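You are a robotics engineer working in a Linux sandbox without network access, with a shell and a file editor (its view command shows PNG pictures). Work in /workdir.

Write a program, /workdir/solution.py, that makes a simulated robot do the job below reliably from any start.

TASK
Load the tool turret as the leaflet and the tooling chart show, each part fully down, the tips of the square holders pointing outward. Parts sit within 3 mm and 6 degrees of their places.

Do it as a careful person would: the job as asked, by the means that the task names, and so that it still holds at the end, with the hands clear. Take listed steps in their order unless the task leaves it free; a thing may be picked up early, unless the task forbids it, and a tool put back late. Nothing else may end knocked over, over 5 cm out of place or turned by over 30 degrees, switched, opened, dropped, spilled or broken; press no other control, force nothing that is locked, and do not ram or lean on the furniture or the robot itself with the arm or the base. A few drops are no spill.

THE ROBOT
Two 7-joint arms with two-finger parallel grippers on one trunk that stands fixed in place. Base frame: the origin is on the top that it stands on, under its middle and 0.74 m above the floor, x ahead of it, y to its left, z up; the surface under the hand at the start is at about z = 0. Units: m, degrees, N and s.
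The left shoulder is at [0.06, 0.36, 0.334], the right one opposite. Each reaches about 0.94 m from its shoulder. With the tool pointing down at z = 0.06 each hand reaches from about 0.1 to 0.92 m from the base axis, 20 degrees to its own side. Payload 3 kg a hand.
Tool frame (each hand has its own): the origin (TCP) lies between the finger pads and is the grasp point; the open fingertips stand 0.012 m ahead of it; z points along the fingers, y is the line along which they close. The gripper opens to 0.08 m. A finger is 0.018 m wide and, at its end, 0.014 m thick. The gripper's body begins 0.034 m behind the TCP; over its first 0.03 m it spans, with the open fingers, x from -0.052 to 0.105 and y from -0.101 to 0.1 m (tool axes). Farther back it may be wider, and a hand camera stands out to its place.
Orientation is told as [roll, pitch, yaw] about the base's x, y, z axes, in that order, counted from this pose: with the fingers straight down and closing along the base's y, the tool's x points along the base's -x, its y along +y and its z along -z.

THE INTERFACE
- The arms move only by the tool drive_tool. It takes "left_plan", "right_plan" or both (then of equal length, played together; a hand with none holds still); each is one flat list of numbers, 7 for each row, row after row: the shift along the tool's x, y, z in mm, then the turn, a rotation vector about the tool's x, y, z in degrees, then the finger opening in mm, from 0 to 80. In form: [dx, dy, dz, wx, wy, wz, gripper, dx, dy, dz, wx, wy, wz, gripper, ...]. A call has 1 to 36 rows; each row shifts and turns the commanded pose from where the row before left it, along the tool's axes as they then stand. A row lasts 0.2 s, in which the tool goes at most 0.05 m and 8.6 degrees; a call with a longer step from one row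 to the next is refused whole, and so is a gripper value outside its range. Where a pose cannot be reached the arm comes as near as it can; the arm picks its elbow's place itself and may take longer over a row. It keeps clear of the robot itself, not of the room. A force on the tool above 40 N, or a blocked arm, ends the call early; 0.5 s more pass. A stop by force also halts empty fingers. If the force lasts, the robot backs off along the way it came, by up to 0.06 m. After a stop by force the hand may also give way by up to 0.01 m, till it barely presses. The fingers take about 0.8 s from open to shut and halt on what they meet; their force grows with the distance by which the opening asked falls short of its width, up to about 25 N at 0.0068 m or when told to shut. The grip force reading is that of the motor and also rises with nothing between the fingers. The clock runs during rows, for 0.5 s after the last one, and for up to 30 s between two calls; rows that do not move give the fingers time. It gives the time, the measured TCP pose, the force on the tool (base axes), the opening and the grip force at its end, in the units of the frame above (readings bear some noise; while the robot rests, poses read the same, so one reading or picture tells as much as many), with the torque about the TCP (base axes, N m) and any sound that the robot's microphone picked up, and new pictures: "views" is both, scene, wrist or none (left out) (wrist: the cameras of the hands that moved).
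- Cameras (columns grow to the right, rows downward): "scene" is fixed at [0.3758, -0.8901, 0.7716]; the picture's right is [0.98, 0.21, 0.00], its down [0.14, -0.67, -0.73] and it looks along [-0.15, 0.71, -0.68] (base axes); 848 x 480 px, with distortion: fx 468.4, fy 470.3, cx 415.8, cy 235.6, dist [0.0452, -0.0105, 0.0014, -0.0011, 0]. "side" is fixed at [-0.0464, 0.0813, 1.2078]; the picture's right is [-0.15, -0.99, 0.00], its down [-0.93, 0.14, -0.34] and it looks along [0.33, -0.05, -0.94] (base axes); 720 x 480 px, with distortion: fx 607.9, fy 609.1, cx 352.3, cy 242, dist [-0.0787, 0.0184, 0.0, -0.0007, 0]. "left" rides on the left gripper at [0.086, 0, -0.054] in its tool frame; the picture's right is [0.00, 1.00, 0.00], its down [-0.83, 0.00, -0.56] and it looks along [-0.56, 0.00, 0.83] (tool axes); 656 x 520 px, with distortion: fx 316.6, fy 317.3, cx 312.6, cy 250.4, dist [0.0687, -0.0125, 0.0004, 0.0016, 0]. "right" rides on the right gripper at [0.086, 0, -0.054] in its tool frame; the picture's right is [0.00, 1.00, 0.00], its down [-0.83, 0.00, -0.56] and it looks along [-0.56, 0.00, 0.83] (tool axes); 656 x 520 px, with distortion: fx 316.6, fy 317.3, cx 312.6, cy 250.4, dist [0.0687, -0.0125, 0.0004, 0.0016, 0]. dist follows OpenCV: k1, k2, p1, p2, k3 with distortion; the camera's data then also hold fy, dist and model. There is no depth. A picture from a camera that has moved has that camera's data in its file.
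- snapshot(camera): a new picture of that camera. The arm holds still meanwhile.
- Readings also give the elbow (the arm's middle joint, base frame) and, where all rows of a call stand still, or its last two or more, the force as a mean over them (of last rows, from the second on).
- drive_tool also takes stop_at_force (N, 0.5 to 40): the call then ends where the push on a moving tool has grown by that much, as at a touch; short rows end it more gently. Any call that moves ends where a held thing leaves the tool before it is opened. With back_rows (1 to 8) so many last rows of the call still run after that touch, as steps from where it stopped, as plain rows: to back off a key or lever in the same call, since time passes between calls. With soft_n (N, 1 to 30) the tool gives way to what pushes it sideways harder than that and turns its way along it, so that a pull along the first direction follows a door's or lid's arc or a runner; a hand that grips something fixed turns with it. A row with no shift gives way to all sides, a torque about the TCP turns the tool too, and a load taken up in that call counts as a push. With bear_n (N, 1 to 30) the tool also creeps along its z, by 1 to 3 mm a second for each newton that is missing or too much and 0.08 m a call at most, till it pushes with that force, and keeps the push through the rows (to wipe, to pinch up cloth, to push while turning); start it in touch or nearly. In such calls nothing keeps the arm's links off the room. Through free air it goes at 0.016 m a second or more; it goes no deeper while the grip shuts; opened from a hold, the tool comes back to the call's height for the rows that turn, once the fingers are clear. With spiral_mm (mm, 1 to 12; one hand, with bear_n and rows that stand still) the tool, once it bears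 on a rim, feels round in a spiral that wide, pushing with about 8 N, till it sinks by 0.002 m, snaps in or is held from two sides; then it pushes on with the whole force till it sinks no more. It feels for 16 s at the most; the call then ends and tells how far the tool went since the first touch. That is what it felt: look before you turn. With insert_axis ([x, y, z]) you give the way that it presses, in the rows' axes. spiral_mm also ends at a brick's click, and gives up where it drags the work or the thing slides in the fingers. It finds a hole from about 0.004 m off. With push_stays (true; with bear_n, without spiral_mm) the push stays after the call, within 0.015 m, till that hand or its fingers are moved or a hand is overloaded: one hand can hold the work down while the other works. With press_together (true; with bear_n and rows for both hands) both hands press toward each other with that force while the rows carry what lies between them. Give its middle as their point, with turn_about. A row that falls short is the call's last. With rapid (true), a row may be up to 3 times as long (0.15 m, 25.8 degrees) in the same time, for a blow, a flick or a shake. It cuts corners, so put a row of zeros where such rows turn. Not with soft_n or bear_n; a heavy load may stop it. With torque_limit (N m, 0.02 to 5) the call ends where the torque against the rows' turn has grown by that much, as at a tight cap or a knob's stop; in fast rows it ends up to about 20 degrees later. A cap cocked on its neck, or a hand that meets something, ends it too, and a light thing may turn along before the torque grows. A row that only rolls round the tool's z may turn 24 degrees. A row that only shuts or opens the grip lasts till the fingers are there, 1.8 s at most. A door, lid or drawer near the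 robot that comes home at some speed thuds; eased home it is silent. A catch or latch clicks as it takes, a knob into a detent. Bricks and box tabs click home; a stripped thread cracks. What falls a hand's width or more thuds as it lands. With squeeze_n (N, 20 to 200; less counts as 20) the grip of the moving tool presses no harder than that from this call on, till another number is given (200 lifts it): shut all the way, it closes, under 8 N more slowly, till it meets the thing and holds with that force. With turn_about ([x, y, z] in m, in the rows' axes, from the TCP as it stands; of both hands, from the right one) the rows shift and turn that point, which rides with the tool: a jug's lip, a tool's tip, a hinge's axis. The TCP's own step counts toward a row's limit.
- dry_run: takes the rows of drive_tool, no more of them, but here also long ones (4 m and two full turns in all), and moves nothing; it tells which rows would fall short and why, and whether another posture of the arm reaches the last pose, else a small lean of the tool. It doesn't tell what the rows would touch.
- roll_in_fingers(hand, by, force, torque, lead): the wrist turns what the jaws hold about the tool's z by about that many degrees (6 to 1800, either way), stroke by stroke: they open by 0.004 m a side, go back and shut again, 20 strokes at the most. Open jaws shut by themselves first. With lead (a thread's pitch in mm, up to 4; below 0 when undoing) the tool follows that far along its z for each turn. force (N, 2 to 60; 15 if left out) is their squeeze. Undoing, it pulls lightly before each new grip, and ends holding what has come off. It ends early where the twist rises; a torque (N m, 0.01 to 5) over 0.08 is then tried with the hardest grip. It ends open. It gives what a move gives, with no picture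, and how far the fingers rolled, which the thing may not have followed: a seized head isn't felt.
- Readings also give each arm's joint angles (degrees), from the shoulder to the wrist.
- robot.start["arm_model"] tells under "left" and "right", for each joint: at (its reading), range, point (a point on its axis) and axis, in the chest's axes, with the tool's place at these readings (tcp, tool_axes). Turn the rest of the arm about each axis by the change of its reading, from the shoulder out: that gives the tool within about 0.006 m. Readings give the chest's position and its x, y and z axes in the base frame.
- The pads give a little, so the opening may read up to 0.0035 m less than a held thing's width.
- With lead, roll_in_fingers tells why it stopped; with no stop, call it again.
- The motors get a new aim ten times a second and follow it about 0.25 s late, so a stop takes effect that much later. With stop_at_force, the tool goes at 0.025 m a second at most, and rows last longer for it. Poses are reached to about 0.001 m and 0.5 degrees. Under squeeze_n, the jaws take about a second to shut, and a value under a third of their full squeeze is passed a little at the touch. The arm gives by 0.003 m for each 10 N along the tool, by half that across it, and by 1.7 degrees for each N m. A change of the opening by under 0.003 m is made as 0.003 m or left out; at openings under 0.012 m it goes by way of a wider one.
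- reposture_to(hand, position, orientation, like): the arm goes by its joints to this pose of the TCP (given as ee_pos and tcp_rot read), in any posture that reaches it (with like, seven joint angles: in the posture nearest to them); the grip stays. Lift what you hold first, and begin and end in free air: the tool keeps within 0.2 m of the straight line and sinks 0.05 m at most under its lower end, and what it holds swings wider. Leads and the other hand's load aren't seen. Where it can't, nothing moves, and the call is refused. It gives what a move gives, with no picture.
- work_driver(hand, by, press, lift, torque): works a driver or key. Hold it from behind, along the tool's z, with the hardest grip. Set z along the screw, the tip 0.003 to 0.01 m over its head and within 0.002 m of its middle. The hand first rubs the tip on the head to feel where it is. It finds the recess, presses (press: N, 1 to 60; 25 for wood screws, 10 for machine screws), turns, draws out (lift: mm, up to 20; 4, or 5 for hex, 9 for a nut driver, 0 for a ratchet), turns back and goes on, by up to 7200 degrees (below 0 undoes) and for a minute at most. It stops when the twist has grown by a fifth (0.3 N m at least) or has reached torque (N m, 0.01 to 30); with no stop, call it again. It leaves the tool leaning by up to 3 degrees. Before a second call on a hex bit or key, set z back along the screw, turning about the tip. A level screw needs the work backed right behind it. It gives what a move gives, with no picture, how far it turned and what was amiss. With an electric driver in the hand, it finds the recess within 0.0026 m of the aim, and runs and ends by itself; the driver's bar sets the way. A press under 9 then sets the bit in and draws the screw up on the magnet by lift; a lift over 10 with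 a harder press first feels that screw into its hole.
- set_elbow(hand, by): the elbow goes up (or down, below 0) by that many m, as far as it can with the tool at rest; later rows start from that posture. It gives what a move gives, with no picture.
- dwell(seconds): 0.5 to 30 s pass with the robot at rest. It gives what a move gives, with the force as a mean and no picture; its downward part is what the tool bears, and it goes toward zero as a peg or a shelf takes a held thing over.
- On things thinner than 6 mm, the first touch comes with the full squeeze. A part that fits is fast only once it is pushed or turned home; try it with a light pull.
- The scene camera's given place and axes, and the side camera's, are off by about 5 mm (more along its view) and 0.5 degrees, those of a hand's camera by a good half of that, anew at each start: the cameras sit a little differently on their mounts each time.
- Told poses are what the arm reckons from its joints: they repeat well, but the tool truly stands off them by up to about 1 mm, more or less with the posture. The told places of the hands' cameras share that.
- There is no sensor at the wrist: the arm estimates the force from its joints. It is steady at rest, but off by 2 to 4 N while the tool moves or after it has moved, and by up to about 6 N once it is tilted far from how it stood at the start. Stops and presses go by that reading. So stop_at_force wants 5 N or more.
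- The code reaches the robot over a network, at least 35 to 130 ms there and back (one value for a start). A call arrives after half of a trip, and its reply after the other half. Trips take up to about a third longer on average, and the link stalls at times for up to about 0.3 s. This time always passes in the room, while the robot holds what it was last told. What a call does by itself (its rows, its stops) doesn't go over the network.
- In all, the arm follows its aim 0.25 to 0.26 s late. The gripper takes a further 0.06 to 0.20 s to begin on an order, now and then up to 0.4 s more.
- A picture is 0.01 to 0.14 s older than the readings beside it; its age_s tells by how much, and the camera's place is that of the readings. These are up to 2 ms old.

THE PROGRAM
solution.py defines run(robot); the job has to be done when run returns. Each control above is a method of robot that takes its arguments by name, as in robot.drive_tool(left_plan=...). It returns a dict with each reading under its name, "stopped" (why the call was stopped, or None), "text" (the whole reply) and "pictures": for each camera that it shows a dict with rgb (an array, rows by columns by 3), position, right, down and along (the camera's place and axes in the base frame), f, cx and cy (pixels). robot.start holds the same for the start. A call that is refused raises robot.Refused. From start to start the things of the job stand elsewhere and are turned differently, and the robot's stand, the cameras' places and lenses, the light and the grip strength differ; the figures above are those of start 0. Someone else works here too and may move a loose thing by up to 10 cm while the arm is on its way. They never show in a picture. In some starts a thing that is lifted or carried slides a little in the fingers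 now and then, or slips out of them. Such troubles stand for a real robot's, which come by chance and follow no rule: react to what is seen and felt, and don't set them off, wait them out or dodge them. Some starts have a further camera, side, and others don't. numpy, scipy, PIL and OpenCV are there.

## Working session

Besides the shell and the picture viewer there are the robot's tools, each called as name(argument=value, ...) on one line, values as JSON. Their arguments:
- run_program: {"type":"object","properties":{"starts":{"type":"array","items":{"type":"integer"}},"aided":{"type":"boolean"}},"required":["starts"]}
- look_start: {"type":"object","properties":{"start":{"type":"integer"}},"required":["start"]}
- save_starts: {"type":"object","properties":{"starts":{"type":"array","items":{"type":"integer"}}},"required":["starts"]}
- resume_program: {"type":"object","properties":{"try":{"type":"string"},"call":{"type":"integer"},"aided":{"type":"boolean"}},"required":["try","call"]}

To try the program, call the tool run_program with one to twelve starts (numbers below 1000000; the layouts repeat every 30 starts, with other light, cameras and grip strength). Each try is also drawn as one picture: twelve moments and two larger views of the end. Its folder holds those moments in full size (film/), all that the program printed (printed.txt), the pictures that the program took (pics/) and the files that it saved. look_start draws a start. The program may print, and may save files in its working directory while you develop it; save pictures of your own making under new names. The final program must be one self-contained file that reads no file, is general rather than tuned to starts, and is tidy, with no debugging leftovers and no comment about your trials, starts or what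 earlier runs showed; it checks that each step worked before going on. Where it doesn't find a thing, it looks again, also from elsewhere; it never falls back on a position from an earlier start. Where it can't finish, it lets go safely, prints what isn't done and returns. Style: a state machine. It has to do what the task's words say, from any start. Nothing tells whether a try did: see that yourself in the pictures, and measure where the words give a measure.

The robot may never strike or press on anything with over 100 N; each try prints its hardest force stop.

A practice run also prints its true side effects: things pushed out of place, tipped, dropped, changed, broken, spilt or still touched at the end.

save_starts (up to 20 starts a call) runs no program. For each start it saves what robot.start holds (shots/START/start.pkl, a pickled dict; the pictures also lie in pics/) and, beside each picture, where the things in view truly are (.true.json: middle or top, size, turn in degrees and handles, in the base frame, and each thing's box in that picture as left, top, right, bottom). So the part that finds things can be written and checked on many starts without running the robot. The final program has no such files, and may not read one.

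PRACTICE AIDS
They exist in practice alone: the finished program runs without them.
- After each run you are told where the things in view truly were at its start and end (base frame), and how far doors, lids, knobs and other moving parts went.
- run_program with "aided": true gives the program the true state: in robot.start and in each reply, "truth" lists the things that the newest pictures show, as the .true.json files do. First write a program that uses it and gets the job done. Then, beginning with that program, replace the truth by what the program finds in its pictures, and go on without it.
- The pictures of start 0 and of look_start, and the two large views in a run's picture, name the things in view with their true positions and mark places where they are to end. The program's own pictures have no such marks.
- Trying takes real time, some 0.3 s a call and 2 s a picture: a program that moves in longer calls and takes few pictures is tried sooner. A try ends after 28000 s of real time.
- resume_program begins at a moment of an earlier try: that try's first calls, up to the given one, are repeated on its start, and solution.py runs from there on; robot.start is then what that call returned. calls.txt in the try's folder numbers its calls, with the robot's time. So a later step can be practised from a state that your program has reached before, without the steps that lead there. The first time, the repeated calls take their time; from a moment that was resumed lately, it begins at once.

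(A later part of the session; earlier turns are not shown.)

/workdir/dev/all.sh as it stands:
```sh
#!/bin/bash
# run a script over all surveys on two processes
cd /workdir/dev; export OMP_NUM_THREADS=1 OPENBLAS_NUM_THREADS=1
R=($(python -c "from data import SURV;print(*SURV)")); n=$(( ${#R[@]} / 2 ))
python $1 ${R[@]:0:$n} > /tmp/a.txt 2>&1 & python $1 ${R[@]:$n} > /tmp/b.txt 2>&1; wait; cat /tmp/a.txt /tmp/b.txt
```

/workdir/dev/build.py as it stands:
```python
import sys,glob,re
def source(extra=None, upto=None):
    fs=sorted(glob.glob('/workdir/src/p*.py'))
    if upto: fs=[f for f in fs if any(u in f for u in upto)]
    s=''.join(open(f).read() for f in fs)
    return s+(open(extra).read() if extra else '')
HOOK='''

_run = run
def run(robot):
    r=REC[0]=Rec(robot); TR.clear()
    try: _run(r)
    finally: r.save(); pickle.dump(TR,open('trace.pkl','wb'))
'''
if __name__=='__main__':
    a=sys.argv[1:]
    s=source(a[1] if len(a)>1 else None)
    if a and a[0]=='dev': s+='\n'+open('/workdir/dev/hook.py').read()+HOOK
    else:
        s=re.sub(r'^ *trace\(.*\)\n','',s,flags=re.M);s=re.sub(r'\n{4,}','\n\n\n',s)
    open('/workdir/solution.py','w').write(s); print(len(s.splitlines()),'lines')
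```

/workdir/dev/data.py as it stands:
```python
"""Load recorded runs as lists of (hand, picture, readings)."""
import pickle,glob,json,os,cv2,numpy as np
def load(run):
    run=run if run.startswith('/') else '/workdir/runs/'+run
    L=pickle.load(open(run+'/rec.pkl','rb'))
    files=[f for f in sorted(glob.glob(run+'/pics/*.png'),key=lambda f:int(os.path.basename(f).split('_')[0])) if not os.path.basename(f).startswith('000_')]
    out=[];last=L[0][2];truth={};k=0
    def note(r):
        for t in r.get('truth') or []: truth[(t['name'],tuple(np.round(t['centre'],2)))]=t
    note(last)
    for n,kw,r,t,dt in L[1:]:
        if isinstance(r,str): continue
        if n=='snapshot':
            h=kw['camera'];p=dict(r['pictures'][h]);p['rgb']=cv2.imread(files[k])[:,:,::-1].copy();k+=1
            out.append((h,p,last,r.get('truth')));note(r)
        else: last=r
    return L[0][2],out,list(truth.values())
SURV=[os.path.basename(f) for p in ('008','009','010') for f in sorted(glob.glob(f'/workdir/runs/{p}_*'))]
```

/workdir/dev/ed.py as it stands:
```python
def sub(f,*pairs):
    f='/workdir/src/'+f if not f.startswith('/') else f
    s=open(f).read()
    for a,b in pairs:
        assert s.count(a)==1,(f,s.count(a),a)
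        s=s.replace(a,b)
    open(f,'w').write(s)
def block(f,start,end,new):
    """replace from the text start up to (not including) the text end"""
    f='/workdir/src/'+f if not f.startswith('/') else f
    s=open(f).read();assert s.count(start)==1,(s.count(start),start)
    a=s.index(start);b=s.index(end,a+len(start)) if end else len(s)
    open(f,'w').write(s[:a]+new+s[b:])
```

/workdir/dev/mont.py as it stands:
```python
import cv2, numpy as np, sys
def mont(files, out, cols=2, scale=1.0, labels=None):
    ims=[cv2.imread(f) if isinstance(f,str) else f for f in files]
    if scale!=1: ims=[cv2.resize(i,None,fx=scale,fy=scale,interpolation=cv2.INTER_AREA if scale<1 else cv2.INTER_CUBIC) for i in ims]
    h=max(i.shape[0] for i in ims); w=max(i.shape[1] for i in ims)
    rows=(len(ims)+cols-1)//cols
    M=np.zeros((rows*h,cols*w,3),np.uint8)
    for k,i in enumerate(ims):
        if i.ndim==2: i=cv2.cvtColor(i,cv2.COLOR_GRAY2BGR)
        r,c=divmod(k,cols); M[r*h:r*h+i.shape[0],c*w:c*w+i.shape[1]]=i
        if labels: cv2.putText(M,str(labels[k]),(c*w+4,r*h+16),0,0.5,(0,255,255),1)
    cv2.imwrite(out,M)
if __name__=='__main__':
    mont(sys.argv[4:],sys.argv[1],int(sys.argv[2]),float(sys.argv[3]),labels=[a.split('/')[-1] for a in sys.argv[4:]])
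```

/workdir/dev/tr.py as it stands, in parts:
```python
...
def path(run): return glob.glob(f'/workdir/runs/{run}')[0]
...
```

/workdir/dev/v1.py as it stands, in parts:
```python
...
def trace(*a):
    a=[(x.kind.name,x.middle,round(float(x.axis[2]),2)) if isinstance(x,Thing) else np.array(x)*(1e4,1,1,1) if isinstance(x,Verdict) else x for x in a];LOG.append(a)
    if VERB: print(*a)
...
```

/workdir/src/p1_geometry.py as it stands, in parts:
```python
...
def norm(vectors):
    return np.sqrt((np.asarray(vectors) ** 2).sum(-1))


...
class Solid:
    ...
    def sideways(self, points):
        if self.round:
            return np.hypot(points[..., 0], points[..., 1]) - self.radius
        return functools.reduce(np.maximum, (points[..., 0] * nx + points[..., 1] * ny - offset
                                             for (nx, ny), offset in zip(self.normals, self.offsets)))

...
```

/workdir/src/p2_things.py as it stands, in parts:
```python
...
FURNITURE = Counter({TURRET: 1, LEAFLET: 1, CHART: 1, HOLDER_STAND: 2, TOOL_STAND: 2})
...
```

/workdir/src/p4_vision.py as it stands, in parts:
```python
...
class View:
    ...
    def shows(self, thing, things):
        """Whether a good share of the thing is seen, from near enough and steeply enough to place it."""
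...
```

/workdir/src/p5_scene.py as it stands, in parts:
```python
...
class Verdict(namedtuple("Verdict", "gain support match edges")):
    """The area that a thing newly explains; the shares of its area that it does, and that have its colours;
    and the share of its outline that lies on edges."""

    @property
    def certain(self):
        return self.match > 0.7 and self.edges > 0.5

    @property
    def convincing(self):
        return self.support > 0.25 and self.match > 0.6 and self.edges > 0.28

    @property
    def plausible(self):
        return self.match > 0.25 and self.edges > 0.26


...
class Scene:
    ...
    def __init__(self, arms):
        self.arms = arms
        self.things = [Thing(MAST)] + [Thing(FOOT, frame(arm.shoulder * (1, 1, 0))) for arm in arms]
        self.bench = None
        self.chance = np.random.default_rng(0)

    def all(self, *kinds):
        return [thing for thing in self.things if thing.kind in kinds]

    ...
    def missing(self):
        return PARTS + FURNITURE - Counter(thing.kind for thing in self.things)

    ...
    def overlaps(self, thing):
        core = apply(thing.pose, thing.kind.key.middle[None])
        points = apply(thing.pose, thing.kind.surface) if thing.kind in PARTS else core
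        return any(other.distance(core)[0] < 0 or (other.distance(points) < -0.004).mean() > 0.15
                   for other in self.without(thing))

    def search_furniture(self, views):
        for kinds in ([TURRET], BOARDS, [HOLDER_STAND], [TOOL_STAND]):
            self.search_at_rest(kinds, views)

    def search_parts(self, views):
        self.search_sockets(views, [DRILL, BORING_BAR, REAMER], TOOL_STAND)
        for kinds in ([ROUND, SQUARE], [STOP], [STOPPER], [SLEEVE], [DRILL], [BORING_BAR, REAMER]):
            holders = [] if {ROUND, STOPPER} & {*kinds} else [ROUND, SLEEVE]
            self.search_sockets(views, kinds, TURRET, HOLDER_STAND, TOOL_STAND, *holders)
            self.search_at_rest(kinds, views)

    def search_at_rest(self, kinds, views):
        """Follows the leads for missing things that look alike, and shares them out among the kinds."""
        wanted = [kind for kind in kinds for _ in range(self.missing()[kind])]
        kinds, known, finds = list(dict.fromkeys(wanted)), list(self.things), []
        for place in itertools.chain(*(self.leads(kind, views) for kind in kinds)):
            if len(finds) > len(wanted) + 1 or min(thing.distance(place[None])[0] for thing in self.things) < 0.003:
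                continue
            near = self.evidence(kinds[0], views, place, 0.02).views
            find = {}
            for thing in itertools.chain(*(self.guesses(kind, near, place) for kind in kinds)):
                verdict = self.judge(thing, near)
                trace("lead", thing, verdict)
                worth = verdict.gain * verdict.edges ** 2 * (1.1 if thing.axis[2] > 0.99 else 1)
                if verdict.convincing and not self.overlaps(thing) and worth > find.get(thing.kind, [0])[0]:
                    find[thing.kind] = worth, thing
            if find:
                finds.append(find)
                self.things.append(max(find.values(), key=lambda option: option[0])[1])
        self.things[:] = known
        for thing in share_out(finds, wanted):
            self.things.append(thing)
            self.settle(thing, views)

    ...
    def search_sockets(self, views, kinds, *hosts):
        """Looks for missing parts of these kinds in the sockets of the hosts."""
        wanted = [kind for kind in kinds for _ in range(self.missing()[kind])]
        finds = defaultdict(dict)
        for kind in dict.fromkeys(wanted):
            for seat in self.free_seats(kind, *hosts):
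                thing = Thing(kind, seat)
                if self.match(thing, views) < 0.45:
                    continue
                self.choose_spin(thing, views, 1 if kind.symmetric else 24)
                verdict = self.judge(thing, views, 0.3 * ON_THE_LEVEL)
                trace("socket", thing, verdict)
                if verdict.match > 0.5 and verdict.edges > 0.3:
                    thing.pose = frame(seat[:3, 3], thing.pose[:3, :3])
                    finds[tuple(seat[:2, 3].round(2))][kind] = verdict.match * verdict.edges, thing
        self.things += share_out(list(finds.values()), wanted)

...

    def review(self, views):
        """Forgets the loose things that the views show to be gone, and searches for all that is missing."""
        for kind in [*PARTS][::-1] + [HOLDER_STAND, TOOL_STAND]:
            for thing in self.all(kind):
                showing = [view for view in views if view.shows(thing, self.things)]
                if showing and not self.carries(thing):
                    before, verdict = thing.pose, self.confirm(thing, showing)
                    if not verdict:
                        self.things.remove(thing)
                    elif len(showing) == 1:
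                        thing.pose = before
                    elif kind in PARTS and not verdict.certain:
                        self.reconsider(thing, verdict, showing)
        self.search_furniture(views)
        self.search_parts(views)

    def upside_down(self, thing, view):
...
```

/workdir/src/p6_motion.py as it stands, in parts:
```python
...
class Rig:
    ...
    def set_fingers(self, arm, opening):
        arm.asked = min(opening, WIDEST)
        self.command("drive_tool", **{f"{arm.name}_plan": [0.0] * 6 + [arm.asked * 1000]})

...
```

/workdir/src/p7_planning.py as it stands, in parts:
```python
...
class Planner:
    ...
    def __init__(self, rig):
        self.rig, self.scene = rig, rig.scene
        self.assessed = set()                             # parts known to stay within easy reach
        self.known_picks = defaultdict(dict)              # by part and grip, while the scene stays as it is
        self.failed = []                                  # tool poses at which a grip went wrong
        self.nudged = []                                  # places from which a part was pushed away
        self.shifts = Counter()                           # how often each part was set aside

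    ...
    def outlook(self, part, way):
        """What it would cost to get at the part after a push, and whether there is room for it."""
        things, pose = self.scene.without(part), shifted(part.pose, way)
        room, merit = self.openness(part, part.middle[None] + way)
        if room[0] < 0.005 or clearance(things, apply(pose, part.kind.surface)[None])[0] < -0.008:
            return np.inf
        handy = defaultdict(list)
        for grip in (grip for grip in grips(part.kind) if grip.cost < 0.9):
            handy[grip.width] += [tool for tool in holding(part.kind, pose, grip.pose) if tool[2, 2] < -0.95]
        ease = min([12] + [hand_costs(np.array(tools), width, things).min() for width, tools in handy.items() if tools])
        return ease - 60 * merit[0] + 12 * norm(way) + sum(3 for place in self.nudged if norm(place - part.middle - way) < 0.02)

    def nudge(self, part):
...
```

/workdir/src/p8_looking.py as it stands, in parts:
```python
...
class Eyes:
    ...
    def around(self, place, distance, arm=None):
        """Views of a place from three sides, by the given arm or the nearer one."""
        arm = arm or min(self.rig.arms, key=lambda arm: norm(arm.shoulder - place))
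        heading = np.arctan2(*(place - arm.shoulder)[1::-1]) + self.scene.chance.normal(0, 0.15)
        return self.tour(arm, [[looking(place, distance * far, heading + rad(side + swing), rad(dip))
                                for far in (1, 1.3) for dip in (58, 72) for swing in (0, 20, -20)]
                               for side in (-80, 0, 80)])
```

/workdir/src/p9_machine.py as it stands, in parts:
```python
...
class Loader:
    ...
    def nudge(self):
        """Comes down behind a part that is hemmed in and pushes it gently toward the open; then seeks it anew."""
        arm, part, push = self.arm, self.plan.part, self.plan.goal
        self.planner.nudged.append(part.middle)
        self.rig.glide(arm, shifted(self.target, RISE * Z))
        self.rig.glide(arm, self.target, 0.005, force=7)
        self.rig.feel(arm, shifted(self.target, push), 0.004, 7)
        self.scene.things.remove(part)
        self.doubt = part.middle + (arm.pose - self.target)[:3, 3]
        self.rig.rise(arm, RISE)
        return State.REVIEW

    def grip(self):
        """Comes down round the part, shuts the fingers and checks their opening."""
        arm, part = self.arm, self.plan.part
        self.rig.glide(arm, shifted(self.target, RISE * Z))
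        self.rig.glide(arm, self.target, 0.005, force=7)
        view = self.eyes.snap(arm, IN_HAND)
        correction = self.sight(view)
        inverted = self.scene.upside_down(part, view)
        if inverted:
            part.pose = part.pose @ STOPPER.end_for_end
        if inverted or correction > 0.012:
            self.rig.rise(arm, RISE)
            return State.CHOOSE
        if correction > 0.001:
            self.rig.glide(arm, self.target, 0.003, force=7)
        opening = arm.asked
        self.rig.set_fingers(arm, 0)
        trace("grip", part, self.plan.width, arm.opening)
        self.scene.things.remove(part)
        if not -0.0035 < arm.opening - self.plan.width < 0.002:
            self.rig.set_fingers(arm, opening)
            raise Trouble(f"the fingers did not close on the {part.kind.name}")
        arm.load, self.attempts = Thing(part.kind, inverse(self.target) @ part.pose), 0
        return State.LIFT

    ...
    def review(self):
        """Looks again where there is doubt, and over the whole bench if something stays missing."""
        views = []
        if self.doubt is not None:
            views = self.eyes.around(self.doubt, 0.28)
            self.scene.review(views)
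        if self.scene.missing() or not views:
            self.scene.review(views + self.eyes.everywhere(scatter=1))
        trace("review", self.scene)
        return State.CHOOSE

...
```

```bash
cd /workdir/dev; export OMP_NUM_THREADS=1 OPENBLAS_NUM_THREADS=1; cat > /tmp/e5.py <<'E'
import sys;sys.path.insert(0,'/workdir/dev')
from ed import *
sub('p5_scene.py',
('''    @property
    def convincing(self):''','''    @property
    def distinct(self):
        return self.match > 0.5 and self.edges > 0.42

    @property
    def convincing(self):'''),
('''        self.bench = None
        self.chance''','''        self.bench = None
        self.hints = []                                   # parts that may be there, each after its worth
        self.in_vain = []                                 # places where the hand went for a part and did not get it
        self.chance'''),
('''    def search_parts(self, views):
''','''    def search_parts(self, views, lenient=False):
'''),
('''            self.search_at_rest(kinds, views)

    def search_at_rest(self, kinds, views):
''','''            self.search_at_rest(kinds, views, lenient)

    def believes(self, thing, verdict, views, lenient):
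        """Whether a find is taken as real. A part has to be plainly shown, unless it was looked for just there."""
        if not verdict.convincing or self.overlaps(thing):
            return False
        failures = sum(norm(thing.middle - place) < 0.01 for place in self.in_vain)
        return thing.kind in FURNITURE or (any(view.shows(thing, self.things) for view in views)
                                           and (failures < 3 if lenient else verdict.distinct and not failures))

    def best_hint(self, visited):
        """The likeliest place of a missing part, away from the places visited; or None."""
        hints = [(worth, thing.middle) for worth, thing in self.hints if self.missing()[thing.kind]
                 and all(norm(thing.middle - place) > 0.06 for place in visited) and not self.overlaps(thing)]
        return max(hints, key=lambda hint: hint[0], default=(0, None))[1]

    def search_at_rest(self, kinds, views, lenient=False):
'''),
('''                if verdict.convincing and not self.overlaps(thing) and worth > find.get(thing.kind, [0])[0]:
                    find[thing.kind] = worth, thing
''','''                if worth > 0 and self.bench.kind.key.sideways(thing.middle) < 0:
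                    self.hints.append((verdict.support * verdict.edges ** 2, thing))
                if worth > find.get(thing.kind, [0])[0] and self.believes(thing, verdict, near, lenient):
                    find[thing.kind] = worth, thing
'''),
('''                if verdict.match > 0.5 and verdict.edges > 0.3:
''','''                if verdict.convincing or verdict.distinct:
'''),
('''    def review(self, views):''','''    def review(self, views, lenient=False):'''),
('''        self.search_furniture(views)
        self.search_parts(views)
''','''        self.search_furniture(views)
        self.search_parts(views, lenient)
'''))
sub('p9_machine.py',
('''        """Looks again where there is doubt, and over the whole bench if something stays missing."""
        views = []
''','''        """Looks again where there is doubt; for what stays missing, over the whole bench and at the likeliest places."""
        views, visited = [], []
        self.scene.hints.clear()
'''),
('''        trace("review", self.scene)
''','''        while len(visited) < 3 and (place := self.scene.best_hint(visited)) is not None:
            visited.append(place)
            self.scene.review(self.eyes.around(place, 0.24), lenient=True)
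        trace("review", self.scene)
'''),
('''            self.rig.set_fingers(arm, opening)
''','''            self.rig.set_fingers(arm, opening)
            self.scene.in_vain.append(part.middle)
'''),
('''        self.planner.nudged.append(part.middle)
''','''        self.scene.in_vain.append(part.middle)
'''))
sub('p7_planning.py',
('''        self.nudged = []                                  # places from which a part was pushed away
''',''),
('''        return ease - 60 * merit[0] + 12 * norm(way) + sum(3 for place in self.nudged if norm(place - part.middle - way) < 0.02)
''','''        returns = sum(norm(part.middle + way - place) < 0.02 for place in self.scene.in_vain)
        return ease - 60 * merit[0] + 12 * norm(way) + 3 * returns
'''))
E
python /tmp/e5.py; grep -n "nudged" *.py ../src/*.py | head; cat x_drop.py; python build.py dev
```

```text
p1.py:24:        d=plan.goal;pl.nudged.append(part.middle);part.pose=shifted(part.pose,d);pl.shifts[part]-=1;return f'PUSH{arm.name[0].upper()}{deg(plan.pick.tool)}:{np.round(d[:2]*100).astype(int)}'
safe_017.py:1428:        self.nudged = []                                  # places from which a part was pushed away
safe_017.py:1586:        return ease - 60 * merit[0] + 12 * norm(way) + sum(3 for place in self.nudged if norm(place - part.middle - way) < 0.02)
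safe_017.py:1809:        self.planner.nudged.append(part.middle)

# dev only: drop each part once, somewhere on its way
import random as _r
_Loader = Loader
class Loader(_Loader):
    dropped = Counter()
    def __init__(self, robot):
        super().__init__(robot)
        self.rng = np.random.default_rng(int(abs(robot.start['right_ee_pos'][0]*1e4+robot.start['left_ee_pos'][1]*1e4)))
        self.skip = []
    def slip(self):
        self.dropped[self.plan.job] += 1
        self.arm.asked = self.arm.opening + 0.008
        self.rig.set_fingers(self.arm, self.arm.asked)
        self.rig.command("dwell", seconds=1.0)
        self.arm.opening = 0.0
        trace("state", "DROPPED")
        raise Trouble(f"(test) dropped the {self.arm.load.kind.name}")
    def recover(self):
        if self.arm.load and self.arm.opening == 0.0: self.rig.set_fingers(self.arm, 0)
        return super().recover()
    def lift(self):
        self.fate = self.rng.random() if self.plan.job and not self.dropped[self.plan.job] else 1
        if self.fate < 0.5:
            self.rig.rise(self.arm, self.rng.uniform(0.035, 0.075)); self.slip()
        return super().lift()
    def carry(self):
        if self.fate < 0.7:
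            self.fate = 1
            way = (self.plan.goal - self.arm.pose)[:3, 3] * (1, 1, 0)
            goal = shifted(self.arm.pose, way / norm(way) * min(0.05, norm(way)) * self.rng.random() + 0.02 * Z)
            path = self.arm.follow(self.arm.joints, between(self.arm.pose, goal, 5))
            if self.arm.slack(path).min() > 0.03 and self.rig.room(self.arm, path).min() > -0.01: self.rig.drive(self.arm, goal)
            self.slip()
        return super().carry()
    def align(self):
        if self.fate < 0.78:
            self.fate = 1; self.slip()
        return super().align()
    def choose(self):
        state = super().choose()
        if state is State.LET_GO and self.plan is None and not self.inspected:
            placed = self.scene.placed()
            step = next(s for s in STEPS if any(j not in placed for j in s))
            print("(test) GIVE UP", [(k.name, n) for k, n in step if (k, n) not in placed], dict((k.name, n) for k, n in self.scene.missing().items()))
            trace("state", "GIVEUP")
            lost = [n for k, n in step if (k, n) not in placed]
            for s in STEPS: s[:] = [j for j in s if j in placed or j[1] not in lost]
            self.searches = 0
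            return State.CHOOSE
        return state
MOST_TROUBLES, MOST_CARRIES, MOST_SEARCHES = 60, 90, 2
2173 lines
```

```bash
cd /workdir/dev; sed -i 's/pl.nudged.append/pl.scene.in_vain.append/' p1.py; nohup ./all.sh v1.py > /tmp/all.log 2>&1 & sleep 1
```

```text
(no output)
```

run_program(starts=[142,143,127,145,148,133,147,135], aided=true)

```text
start 142: the program ran to its end; ended at 764 s after 452 calls; force stops 0; side effects: none; picture: runs/023_start142/film.png
truly, at the start (base frame, m): round tool holder middle [0.254, 0.038, 0.034], turned 67.0 degrees; round tool holder middle [0.438, 0.007, 0.034], turned -41.0 degrees; round tool holder middle [0.237, -0.21, 0.034], turned 120.0 degrees; round tool holder middle [0.126, -0.089, 0.034], turned -163.0 degrees; square tool holder middle [0.422, 0.111, 0.033], turned -48.0 degrees; square tool holder middle [0.449, -0.569, 0.033], turned 139.0 degrees; blanking stopper middle [0.174, 0.219, 0.022], turned -40.0 degrees; blanking stopper middle [0.364, -0.265, 0.016], turned 162.0 degrees; reducing sleeve middle [0.464, 0.378, 0.019], turned 171.0 degrees; reducing sleeve middle [0.316, -0.526, 0.02], turned 99.0 degrees; twist drill middle [0.338, 0.328, 0.062], turned -91.0 degrees; reamer middle [0.312, -0.488, 0.049], turned -91.0 degrees; boring bar middle [0.393, 0.327, 0.05], turned -91.0 degrees; stock stop middle [0.079, -0.471, 0.034], turned -79.0 degrees; leaflet middle [0.626, -0.081, 0.133], turned -83.0 degrees; tooling chart middle [0.64, -0.53, 0.133], turned -97.0 degrees
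truly, at the end (base frame, m): round tool holder middle [0.426, -0.1, 0.058], turned 115.0 degrees; round tool holder middle [0.34, -0.014, 0.058], turned -65.0 degrees; round tool holder middle [0.401, -0.161, 0.058], turned -155.0 degrees; round tool holder middle [0.28, -0.16, 0.058], turned 91.0 degrees; square tool holder middle [0.242, -0.1, 0.057], turned -180.0 degrees; square tool holder middle [0.409, -0.03, 0.057], turned 45.0 degrees; blanking stopper middle [0.34, -0.186, 0.058], turned 129.0 degrees; blanking stopper middle [0.279, -0.039, 0.058], turned 141.0 degrees; reducing sleeve middle [0.28, -0.16, 0.085], turned 74.0 degrees; reducing sleeve middle [0.425, -0.1, 0.085], turned 168.0 degrees; twist drill middle [0.28, -0.161, 0.122], turned 19.0 degrees; reamer middle [0.425, -0.1, 0.109], turned -81.0 degrees; boring bar middle [0.4, -0.161, 0.11], turned -73.0 degrees; stock stop middle [0.34, -0.014, 0.098], turned 39.0 degrees
approach: a round holder is not where it was
lift: the boring bar slipped out
The turret is loaded.

start 143: the program ran to its end; ended at 792 s after 473 calls; force stops 0; side effects: none; picture: runs/023_start143/film.png
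truly, at the start (base frame, m): round tool holder middle [0.366, 0.172, 0.034], turned -17.0 degrees; round tool holder middle [0.276, 0.528, 0.034], turned 49.0 degrees; round tool holder middle [0.159, -0.107, 0.034], turned -14.0 degrees; round tool holder middle [0.003, -0.185, 0.034], turned -180.0 degrees; square tool holder middle [0.087, 0.083, 0.033], turned -145.0 degrees; square tool holder middle [0.391, -0.282, 0.033], turned -76.0 degrees; blanking stopper middle [0.293, 0.193, 0.023], turned -161.0 degrees; blanking stopper middle [0.154, -0.468, 0.022], turned -160.0 degrees; reducing sleeve middle [0.19, 0.497, 0.019], turned 2.0 degrees; reducing sleeve middle [0.22, -0.135, 0.019], turned 160.0 degrees; twist drill middle [0.326, 0.42, 0.062], turned -89.0 degrees; reamer middle [0.269, -0.389, 0.049], turned -93.0 degrees; boring bar middle [0.381, 0.421, 0.05], turned -89.0 degrees; stock stop middle [0.323, -0.488, 0.034], turned -164.0 degrees; leaflet middle [0.53, 0.047, 0.133], turned -86.0 degrees; tool stand middle [0.326, 0.42, 0.016], turned -89.0 degrees
truly, at the end (base frame, m): round tool holder middle [0.229, -0.061, 0.058], turned -79.0 degrees; round tool holder middle [0.351, -0.061, 0.058], turned -56.0 degrees; round tool holder middle [0.376, 0.0, 0.058], turned 93.0 degrees; round tool holder middle [0.29, 0.086, 0.058], turned 100.0 degrees; square tool holder middle [0.359, 0.069, 0.057], turned 45.0 degrees; square tool holder middle [0.192, 0.0, 0.057], turned 180.0 degrees; blanking stopper middle [0.29, -0.086, 0.058], turned -141.0 degrees; blanking stopper middle [0.229, 0.061, 0.058], turned 32.0 degrees; reducing sleeve middle [0.229, -0.061, 0.085], turned -30.0 degrees; reducing sleeve middle [0.375, 0.0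, 0.085], turned -113.0 degrees; twist drill middle [0.228, -0.061, 0.122], turned -64.0 degrees; reamer middle [0.375, 0.0, 0.109], turned -105.0 degrees; boring bar middle [0.351, -0.061, 0.11], turned -98.0 degrees; stock stop middle [0.29, 0.086, 0.098], turned -166.0 degrees
carry: the left arm was stopped (stopped (left hand): the held thing left the tool; the commanded pose is now the measured one)
The turret is loaded.

start 127: the program ran to its end; ended at 850 s after 505 calls; force stops 0; side effects: none; picture: runs/023_start127/film.png
truly, at the start (base frame, m): round tool holder middle [0.38, 0.157, 0.034], turned 105.0 degrees; round tool holder middle [0.171, 0.248, 0.034], turned 0.0 degrees; round tool holder middle [0.476, -0.304, 0.034], turned 25.0 degrees; round tool holder middle [0.196, -0.149, 0.034], turned -144.0 degrees; square tool holder middle [0.277, 0.142, 0.033], turned -25.0 degrees; square tool holder middle [0.184, -0.248, 0.033], turned 31.0 degrees; blanking stopper middle [0.163, 0.054, 0.022], turned 173.0 degrees; blanking stopper middle [0.432, -0.276, 0.016], turned 122.0 degrees; reducing sleeve middle [0.502, 0.196, 0.019], turned -45.0 degrees; reducing sleeve middle [0.21, -0.03, 0.019], turned 37.0 degrees; twist drill middle [0.279, 0.405, 0.062], turned -84.0 degrees; reamer middle [0.4, -0.428, 0.049], turned -62.0 degrees; boring bar middle [0.334, 0.411, 0.05], turned -84.0 degrees; stock stop middle [0.205, -0.341, 0.034], turned 105.0 degrees; leaflet middle [0.657, 0.01, 0.133], turned -87.0 degrees; holder stand middle [0.295, 0.275, 0.019], turned -90.0 degrees
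truly, at the end (base frame, m): round tool holder middle [0.325, 0.086, 0.076], turned 90.0 degrees; round tool holder middle [0.279, -0.061, 0.058], turned 97.0 degrees; round tool holder middle [0.426, 0.0, 0.058], turned -128.0 degrees; round tool holder middle [0.401, -0.061, 0.058], turned -87.0 degrees; square tool holder middle [0.41, 0.07, 0.057], turned 45.0 degrees; square tool holder middle [0.242, 0.0, 0.057], turned 180.0 degrees; blanking stopper middle [0.34, -0.086, 0.058], turned 95.0 degrees; blanking stopper middle [0.279, 0.061, 0.058], turned 146.0 degrees; reducing sleeve middle [0.279, -0.061, 0.085], turned -107.0 degrees; reducing sleeve middle [0.417, -0.009, 0.102], turned -38.0 degrees; twist drill middle [0.279, 0.405, 0.062], turned -84.0 degrees; reamer middle [0.4, -0.428, 0.049], turned -62.0 degrees; boring bar middle [0.334, 0.411, 0.05], turned -84.0 degrees; stock stop middle [0.205, -0.341, 0.034], turned 105.0 degrees
lower: the round holder stops 26 mm short
lower: the round holder stops 25 mm short
approach: a round holder is not where it was
Not done: sleeve in station 5, stock stop in station 7, boring bar in station 4, reamer in station 5, twist drill in station 2

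start 145: the program ran to its end; ended at 728 s after 428 calls; force stops 0; side effects: none; picture: runs/023_start145/film.png
truly, at the start (base frame, m): round tool holder middle [0.149, 0.072, 0.034], turned 133.0 degrees; round tool holder middle [0.186, 0.173, 0.034], turned 55.0 degrees; round tool holder middle [0.152, -0.005, 0.034], turned -70.0 degrees; round tool holder middle [0.219, -0.08, 0.034], turned 91.0 degrees; square tool holder middle [0.422, 0.334, 0.033], turned -66.0 degrees; square tool holder middle [0.419, -0.447, 0.033], turned -160.0 degrees; blanking stopper middle [0.369, 0.254, 0.022], turned 42.0 degrees; blanking stopper middle [0.153, -0.096, 0.016], turned -141.0 degrees; reducing sleeve middle [0.45, 0.475, 0.019], turned 120.0 degrees; reducing sleeve middle [0.376, -0.199, 0.019], turned 4.0 degrees; twist drill middle [0.27, 0.5, 0.062], turned -63.0 degrees; reamer middle [0.261, -0.364, 0.049], turned -90.0 degrees; boring bar middle [0.319, 0.525, 0.05], turned -63.0 degrees; stock stop middle [0.422, -0.082, 0.034], turned 16.0 degrees; leaflet middle [0.601, 0.075, 0.133], turned -91.0 degrees; tool stand middle [0.27, 0.5, 0.016], turned -63.0 degrees
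truly, at the end (base frame, m): round tool holder middle [0.376, 0.051, 0.058], turned 74.0 degrees; round tool holder middle [0.229, -0.011, 0.058], turned -157.0 degrees; round tool holder middle [0.351, -0.01, 0.058], turned -139.0 degrees; round tool holder middle [0.29, 0.136, 0.058], turned 140.0 degrees; square tool holder middle [0.192, 0.05, 0.057], turned 180.0 degrees; square tool holder middle [0.36, 0.119, 0.057], turned 45.0 degrees; blanking stopper middle [0.29, -0.036, 0.058], turned -94.0 degrees; blanking stopper middle [0.229, 0.111, 0.058], turned -26.0 degrees; reducing sleeve middle [0.229, -0.011, 0.085], turned 2.0 degrees; reducing sleeve middle [0.376, 0.051, 0.085], turned 4.0 degrees; twist drill middle [0.229, -0.01, 0.122], turned -125.0 degrees; reamer middle [0.375, 0.051, 0.109], turned -90.0 degrees; boring bar middle [0.35, -0.01, 0.11], turned -133.0 degrees; stock stop middle [0.29, 0.136, 0.098], turned 29.0 degrees
The turret is loaded.

start 148: the program ran to its end; ended at 722 s after 438 calls; force stops 0; side effects: none; picture: runs/023_start148/film.png
truly, at the start (base frame, m): round tool holder middle [0.177, 0.211, 0.034], turned -105.0 degrees; round tool holder middle [0.46, 0.301, 0.034], turned -15.0 degrees; round tool holder middle [0.213, 0.125, 0.034], turned 81.0 degrees; round tool holder middle [0.289, 0.03, 0.034], turned -70.0 degrees; square tool holder middle [0.292, 0.377, 0.033], turned -23.0 degrees; square tool holder middle [0.458, -0.132, 0.033], turned 119.0 degrees; blanking stopper middle [0.155, 0.581, 0.016], turned 72.0 degrees; blanking stopper middle [0.445, 0.029, 0.022], turned -62.0 degrees; reducing sleeve middle [0.096, 0.652, 0.019], turned -144.0 degrees;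 reducing sleeve middle [0.188, -0.213, 0.019], turned 136.0 degrees; twist drill middle [0.434, 0.624, 0.062], turned -109.0 degrees; reamer middle [0.315, -0.2, 0.049], turned -90.0 degrees; boring bar middle [0.486, 0.606, 0.05], turned -109.0 degrees; stock stop middle [0.462, -0.296, 0.034], turned 139.0 degrees; tooling chart middle [0.629, -0.202, 0.133], turned -99.0 degrees; holder stand middle [0.295, -0.075, 0.019], turned -90.0 degrees
truly, at the end (base frame, m): round tool holder middle [0.34, 0.286, 0.058], turned 178.0 degrees; round tool holder middle [0.279, 0.139, 0.058], turned -64.0 degrees; round tool holder middle [0.401, 0.14, 0.058], turned -1.0 degrees; round tool holder middle [0.426, 0.2, 0.058], turned -154.0 degrees; square tool holder middle [0.409, 0.269, 0.057], turned 45.0 degrees; square tool holder middle [0.242, 0.2, 0.057], turned 180.0 degrees; blanking stopper middle [0.279, 0.261, 0.058], turned 81.0 degrees; blanking stopper middle [0.34, 0.114, 0.058], turned -104.0 degrees; reducing sleeve middle [0.426, 0.2, 0.085], turned 161.0 degrees; reducing sleeve middle [0.28, 0.139, 0.085], turned 78.0 degrees; twist drill middle [0.279, 0.139, 0.122], turned -121.0 degrees; reamer middle [0.426, 0.2, 0.109], turned -91.0 degrees; boring bar middle [0.401, 0.14, 0.11], turned 174.0 degrees; stock stop middle [0.339, 0.286, 0.098], turned 128.0 degrees
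lift: the round holder slipped out
lift: the boring bar slipped out
The turret is loaded.

start 133: the program ran to its end; ended at 662 s after 414 calls; force stops 0; side effects: none; picture: runs/023_start133/film.png
truly, at the start (base frame, m): round tool holder middle [0.47, -0.058, 0.034], turned 146.0 degrees; round tool holder middle [0.183, -0.269, 0.034], turned -28.0 degrees; round tool holder middle [0.144, -0.614, 0.034], turned 63.0 degrees; round tool holder middle [0.451, -0.292, 0.034], turned -132.0 degrees; square tool holder middle [0.17, -0.052, 0.033], turned -6.0 degrees; square tool holder middle [0.117, -0.532, 0.02], turned 122.0 degrees; blanking stopper middle [0.181, -0.123, 0.022], turned -21.0 degrees; blanking stopper middle [0.459, -0.511, 0.022], turned -113.0 degrees; reducing sleeve middle [0.081, 0.021, 0.019], turned 102.0 degrees; reducing sleeve middle [0.384, -0.545, 0.019], turned 26.0 degrees; twist drill middle [0.275, 0.228, 0.062], turned -116.0 degrees; reamer middle [0.335, -0.608, 0.049], turned -93.0 degrees; boring bar middle [0.324, 0.205, 0.05], turned -116.0 degrees; stock stop middle [0.376, -0.428, 0.034], turned 56.0 degrees; leaflet middle [0.631, -0.145, 0.133], turned -87.0 degrees; tooling chart middle [0.597, -0.547, 0.133], turned -90.0 degrees
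truly, at the end (base frame, m): round tool holder middle [0.279, -0.26, 0.058], turned -11.0 degrees; round tool holder middle [0.34, -0.114, 0.058], turned -69.0 degrees; round tool holder middle [0.426, -0.2, 0.058], turned 140.0 degrees; round tool holder middle [0.401, -0.261, 0.058], turned -143.0 degrees; square tool holder middle [0.242, -0.2, 0.057], turned 180.0 degrees; square tool holder middle [0.41, -0.13, 0.057], turned 45.0 degrees; blanking stopper middle [0.34, -0.286, 0.058], turned -94.0 degrees; blanking stopper middle [0.279, -0.139, 0.058], turned -141.0 degrees; reducing sleeve middle [0.425, -0.2, 0.085], turned 147.0 degrees; reducing sleeve middle [0.28, -0.26, 0.085], turned 69.0 degrees; twist drill middle [0.28, -0.26, 0.122], turned -73.0 degrees; reamer middle [0.425, -0.2, 0.109], turned 2.0 degrees; boring bar middle [0.4, -0.261, 0.11], turned -53.0 degrees; stock stop middle [0.34, -0.114, 0.098], turned 90.0 degrees; tool stand middle [0.335, -0.608, 0.016], turned -93.0 degrees
The turret is loaded.

start 147: the program ran to its end; ended at 843 s after 490 calls; force stops 0; side effects: none; picture: runs/023_start147/film.png
truly, at the start (base frame, m): round tool holder middle [0.144, 0.203, 0.034], turned 150.0 degrees; round tool holder middle [0.458, 0.288, 0.034], turned -12.0 degrees; round tool holder middle [0.155, -0.217, 0.034], turned 54.0 degrees; round tool holder middle [0.216, -0.068, 0.034], turned 179.0 degrees; square tool holder middle [0.438, 0.196, 0.033], turned -43.0 degrees; square tool holder middle [0.365, -0.065, 0.02], turned -2.0 degrees; blanking stopper middle [0.212, 0.277, 0.022], turned 43.0 degrees; blanking stopper middle [0.167, -0.296, 0.022], turned -170.0 degrees; reducing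 sleeve middle [0.405, 0.4, 0.019], turned 175.0 degrees; reducing sleeve middle [0.171, -0.005, 0.019], turned -56.0 degrees; twist drill middle [0.296, 0.541, 0.062], turned -51.0 degrees; reamer middle [0.376, -0.343, 0.049], turned -113.0 degrees; boring bar middle [0.339, 0.576, 0.05], turned -51.0 degrees; stock stop middle [0.489, 0.026, 0.034], turned 124.0 degrees; leaflet middle [0.642, 0.103, 0.133], turned -93.0 degrees; tool stand middle [0.296, 0.541, 0.016], turned -51.0 degrees
truly, at the end (base frame, m): round tool holder middle [0.4, 0.039, 0.058], turned -168.0 degrees; round tool holder middle [0.279, 0.039, 0.058], turned -71.0 degrees; round tool holder middle [0.426, 0.101, 0.058], turned 6.0 degrees; round tool holder middle [0.34, 0.186, 0.058], turned -124.0 degrees; square tool holder middle [0.241, 0.1, 0.057], turned -180.0 degrees; square tool holder middle [0.41, 0.169, 0.057], turned 45.0 degrees; blanking stopper middle [0.34, 0.014, 0.058], turned 132.0 degrees; blanking stopper middle [0.279, 0.161, 0.058], turned 148.0 degrees; reducing sleeve middle [0.28, 0.039, 0.085], turned 123.0 degrees; reducing sleeve middle [0.426, 0.101, 0.085], turned -131.0 degrees; twist drill middle [0.28, 0.039, 0.122], turned -156.0 degrees; reamer middle [0.426, 0.101, 0.109], turned -150.0 degrees; boring bar middle [0.4, 0.039, 0.11], turned -72.0 degrees; stock stop middle [0.34, 0.186, 0.098], turned 155.0 degrees; tool stand middle [0.296, 0.541, 0.016], turned -51.0 degrees
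grip: a square holder is not where it was
The turret is loaded.

start 135: the program ran to its end; ended at 780 s after 464 calls; force stops 0; side effects: none; picture: runs/023_start135/film.png
truly, at the start (base frame, m): round tool holder middle [0.106, 0.181, 0.034], turned 166.0 degrees; round tool holder middle [0.327, 0.174, 0.02], turned 12.0 degrees; round tool holder middle [0.211, -0.524, 0.034], turned -149.0 degrees; round tool holder middle [0.126, -0.207, 0.034], turned -31.0 degrees; square tool holder middle [0.45, 0.248, 0.033], turned -164.0 degrees; square tool holder middle [0.14, 0.009, 0.033], turned -95.0 degrees; blanking stopper middle [0.223, 0.085, 0.022], turned 37.0 degrees; blanking stopper middle [0.197, -0.322, 0.022], turned 169.0 degrees; reducing sleeve middle [0.486, -0.073, 0.019], turned 100.0 degrees; twist drill middle [0.321, 0.438, 0.062], turned -112.0 degrees; reamer middle [0.299, -0.396, 0.049], turned -95.0 degrees; boring bar middle [0.372, 0.417, 0.05], turned -112.0 degrees; stock stop middle [0.374, -0.469, 0.034], turned 160.0 degrees; leaflet middle [0.63, 0.128, 0.133], turned -94.0 degrees; tool stand middle [0.321, 0.438, 0.016], turned -112.0 degrees; holder stand middle [0.295, 0.282, 0.019], turned -88.0 degrees
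truly, at the end (base frame, m): round tool holder middle [0.279, -0.061, 0.058], turned -94.0 degrees; round tool holder middle [0.34, 0.086, 0.058], turned 144.0 degrees; round tool holder middle [0.426, 0.0, 0.058], turned -101.0 degrees; round tool holder middle [0.4, -0.061, 0.058], turned 55.0 degrees; square tool holder middle [0.242, 0.0, 0.057], turned -180.0 degrees; square tool holder middle [0.409, 0.07, 0.057], turned 45.0 degrees; blanking stopper middle [0.28, 0.061, 0.058], turned 39.0 degrees; blanking stopper middle [0.34, -0.086, 0.058], turned -120.0 degrees; reducing sleeve middle [0.425, 0.0, 0.085], turned -3.0 degrees; reducing sleeve middle [0.279, -0.061, 0.085], turned 150.0 degrees; twist drill middle [0.279, -0.061, 0.122], turned -123.0 degrees; reamer middle [0.425, 0.0, 0.109], turned -114.0 degrees; boring bar middle [0.4, -0.061, 0.11], turned -55.0 degrees; stock stop middle [0.341, 0.086, 0.098], turned 147.0 degrees
The turret is loaded.
```

```bash
cd /workdir/dev; export OMP_NUM_THREADS=1 OPENBLAS_NUM_THREADS=1; python tr.py 023_start127 170 520 | cut -c1-200; sed 's/np.float64//g' /tmp/all.log | cut -c1-200
```

```text
171 lower short 32.5 [ 1.2 -1.1 -2.6] 
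174 lower short 25.6 [ 1.9 -0.6 -3.8] 
174 !! TROUBLE the round holder stops 26 mm short
176 measure [0.52 0.97 0.55] d [0.4 0.7 0.4] rot 0.0 err[-0.7  0.4  1.8] tilt 0.3/11
176 measure [0.52 0.97 0.55] d [0.4 0.7 0.4] rot 0.0 err[-0.7  0.4  1.8] tilt 0.3/11
178 measure [0.6  0.98 0.56] d [0.1 0.1 0.1] rot 0.0 err[-0.2  0.3  1.8] tilt 0.2/11
178 measure [0.6  0.98 0.56] d [0.1 0.1 0.1] rot 0.0 err[-0.2  0.3  1.8] tilt 0.2/11
181 measure [0.56 0.98 0.57] d [-0.2  0.1 -0. ] rot 0.0 err[0.7 0.6 1.1] tilt 0.4/11
181 measure [0.56 0.98 0.57] d [-0.2  0.1 -0. ] rot 0.0 err[0.7 0.6 1.1] tilt 0.4/11
184 lower short 31.8 [ 1.3 -1.2 -3. ] 
187 lower short 25.2 [ 1.6  0.1 -4.2] 
187 !! TROUBLE the round holder stops 25 mm short
189 measure [0.58 0.98 0.53] d [0.1 0.3 0.2] rot 0.0 err[-0.5  0.4  1.9] tilt 1.3/9
189 measure [0.58 0.98 0.53] d [0.1 0.3 0.2] rot 0.0 err[-0.5  0.4  1.9] tilt 1.3/9
198 measure [0.75 0.89 0.53] d [-0.2  1.  -0.3] rot 0.0 err[0.6 0.9 0.9] tilt 0.2/8
198 measure [0.75 0.89 0.53] d [-0.2  1.  -0.3] rot 0.0 err[0.6 0.9 0.9] tilt 0.2/8
201 lower short 1.8 [ 0.8  0.3 -1.7] 
204 confirm round holder [0.6  0.79 0.19] moved [ 0.2 -0.9  0. ] err[-2.8 -3.9  0. ] tilt 0.0/0
204 --REVIEW cpu 128 real 774
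214 == PLAN round holder [379. 158.  34.] tilt 0 left lean 0 cost 1.8 job 2 q [ 29  -4   3 160   1  24 -10]
217 confirm round holder [-0.82  0.07  0.06] moved [-2.1  0.5  0. ] err[-69.7  -5.9  14. ] tilt 0.0/90
217 confirm round holder [-0.82  0.07  0.06] moved [-2.1  0.5  0. ] err[-69.7  -5.9  14. ] tilt 0.0/90
217 !! TROUBLE a round holder is not where it was
218 --REVIEW cpu 130 real 797
224 confirm round holder [-0.86  0.05  0.08] moved [ 2.3 -2.4  0. ] err[-65.3  -8.8  14. ] tilt 0.0/90
224 == PLAN round holder [170. 248.  34.] tilt 0 right lean 15 cost 2.6 job 2 q [ 47  29  31 119  -4  28 -57]
237 grip 0.039 0.0385
239 measure [0.51 0.93 0.6 ] d [ 0.4  0.2 -0.4] rot 0.0 err[ 1.4 -0.7 -0. ] tilt 0.4/0
245 measure [0.58 0.96 0.75] d [ 0.2  0.  -0.3] rot 0.0 err[-0.3 -0.1  0.5] tilt 0.2/1
248 measure [0.61 0.96 0.73] d [-0.   0.1 -0.1] rot 0.0 err[0.1 0.9 0.3] tilt 0.1/0
250 lower short 0.1 [ 1.1 -0.1  0.8] 
253 == PLAN round holder [ 196. -148.   34.] tilt 0 left lean 0 cost 1.5 job 4 q [ 58  16  17 132  -8  33 -19]
265 grip 0.039 0.0389
267 measure [0.75 0.96 0.65] d [ 0.2  1.  -1. ] rot 0.0 err[ 0.   0.4 -0.1] tilt 0.3/0
270 measure [0.71 0.97 0.64] d [ 0.2 -0.2  0.3] rot 0.0 err[ 0.8 -0.3 -0.6] tilt 0.3/0
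273 measure [0.71 0.97 0.63] d [0.2 0.2 0. ] rot 0.0 err[ 0.5 -0.5 -0.8] tilt 0.4/0
275 lower short -0.7 [-0.1  0.4 -2.5] 
278 == PLAN round holder [543. 363.  34.] tilt 0 left lean 0 cost 1.3 job 5 q [  4  10  -4 141   1  30  20]
286 grip 0.039 0.0385
288 measure [0.66 0.98 0.62] d [-0.2 -0.3 -0.3] rot 0.0 err[ 0.2 -0.1 -0. ] tilt 0.4/0
290 measure [0.43 0.97 0.62] d [-0.   0.3 -0. ] rot 0.0 err[ 0.5  0.5 -0.9] tilt 0.1/0
293 measure [0.43 0.98 0.64] d [ 0. -0.  0.] rot 0.0 err[ 0.7 -0.3 -0.6] tilt 0.1/0
295 lower short -0.3 [ 0.8 -1.6  2.2] 
298 == PLAN round holder [447. 164.  20.] tilt 90 left lean 0 cost 1.6 job None q [  25   11    0  146    0   22 -149]
306 grip 0.02 0.0194
308 measure [0.9  0.95 0.75] d [ 0.2 -0.6 -0.3] rot 0.0 err[-0.2 -0.1  0.6] tilt 90.1/90
310 measure [0.77 0.95 0.61] d [ 0.2 -0.1  0.3] rot 0.0 err[0.7 0.2 0.6] tilt 90.1/91
312 lower short 0.4 [ 0.3 -0.1 -2. ] 
315 == PLAN round holder [518. 416.  20.] tilt 90 left lean 45 cost 5.6 job 7 q [ -2  18  11 136 -62  57 -31]
322 grip 0.039 0.0389
324 measure [0.63 0.9  0.29] d [-1.9 -0.  -0. ] rot 0.0 err[-1.5  4.1 17.7] tilt 89.5/52
324 measure [0.63 0.9  0.29] d [-1.9 -0.  -0. ] rot 0.0 err[-1.5  4.1 17.7] tilt 89.5/52
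329 measure [0.11 0.84 0.34] d [ 0.1 -0.7 -1.9] rot 0.0 err[17.   2.  -6.8] tilt 0.2/38
329 measure [0.11 0.84 0.34] d [ 0.1 -0.7 -1.9] rot 0.0 err[17.   2.  -6.8] tilt 0.2/38
332 measure [0.09 0.82 0.31] d [ 0.  -0.6 -0.2] rot 0.0 err[16.   1.1 -7.3] tilt 0.4/38
332 measure [0.09 0.82 0.31] d [ 0.  -0.6 -0.2] rot 0.0 err[16.   1.1 -7.3] tilt 0.4/38
334 lower short -0.9 [ 0.5 -0.5  0.2] 
337 confirm round holder [0.03 0.83 0.25] moved [-0.2 -0.2  0. ] err[ 14.6  -0.  -18. ] tilt 0.0/90
337 --REVIEW cpu 157 real 1007
343 confirm round holder [-0.31  0.67  0.27] moved [ 1.4 -1.   0. ] err[ 16.2  -0.8 -18. ] tilt 0.0/90
343 == PLAN sleeve [502. 197.  19.] tilt 0 left lean 0 cost 1.5 job 2 q [ 12  10   8 143  -3  27  36]
350 grip 0.028 0.0271
352 measure [0.55 0.93 0.75] d [ 0.6 -0.   0.5] rot 0.0 err[-0.4 -0.4  0.5] tilt 0.3/0
355 measure [0.84 0.91 0.72] d [-0.   0.6 -0.5] rot 0.0 err[0.1 0.4 0.4] tilt 0.1/0
358 measure [0.89 0.95 0.7 ] d [-0.1 -0.5  0.3] rot 0.0 err[-0.   0.   0.4] tilt 0.2/0
360 lower short 0.1 [-1.   1.   7.1] 
363 == PLAN sleeve [210. -29.  19.] tilt 0 left lean 30 cost 5.7 job 5 q [ 82   6  -4 147 -48  41 -42]
370 grip 0.028 0.0273
372 measure [0.92 0.93 0.52] d [-0.1 -0.1  0. ] rot 0.0 err[-0.2 -0.3 -1. ] tilt 0.4/0
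372 measure [0.95 0.96 0.76] d [-9.4 -3.5 -1.9] rot 30.5 err[-9.5 -3.7 -2.9] tilt 30.7/0
378 measure [0.96 0.97 0.65] d [ 0.4 -0.3 -0. ] rot 0.0 err[ 5.6  4.5 -8.3] tilt 0.1/31
381 measure [0.98 0.98 0.65] d [-0.3 -0.   0. ] rot 0.0 err[ 5.1  4.7 -8.5] tilt 0.1/31
384 lower short 16.7 [-0.1  0.  -1.2] 
386 lower short -2.4 [ 0.2 -0.2 -2.3] 
389 confirm sleeve [0.37 0.56 0.28] moved [ 0.  -0.1  0. ] err[  8.8   9.  -17. ] tilt 0.0/93
389 --REVIEW cpu 168 real 1098
396 confirm sleeve [0.71 0.77 0.28] moved [-1.1 -1.9  0. ] err[  7.7   7.2 -17. ] tilt 0.0/93
396 confirm round holder [-0.29  0.69  0.29] moved [0.7 0.2 0. ] err[ 15.5   0.4 -18. ] tilt 0.0/90
396 == PLAN None
396 --REVIEW cpu 171 real 1106
430 == PLAN None
430 --REVIEW cpu 178 real 1153
466 == PLAN None
466 --REVIEW cpu 185 real 1207
504 confirm round holder [-0.33  0.66  0.29] moved [ 1.6 -1.6  0. ] err[ 16.4  -1.5 -18. ] tilt 0.0/90
504 == PLAN None
504 --LET_GO cpu 193 real 1262
calls 506 cpu 193 real 1272
```

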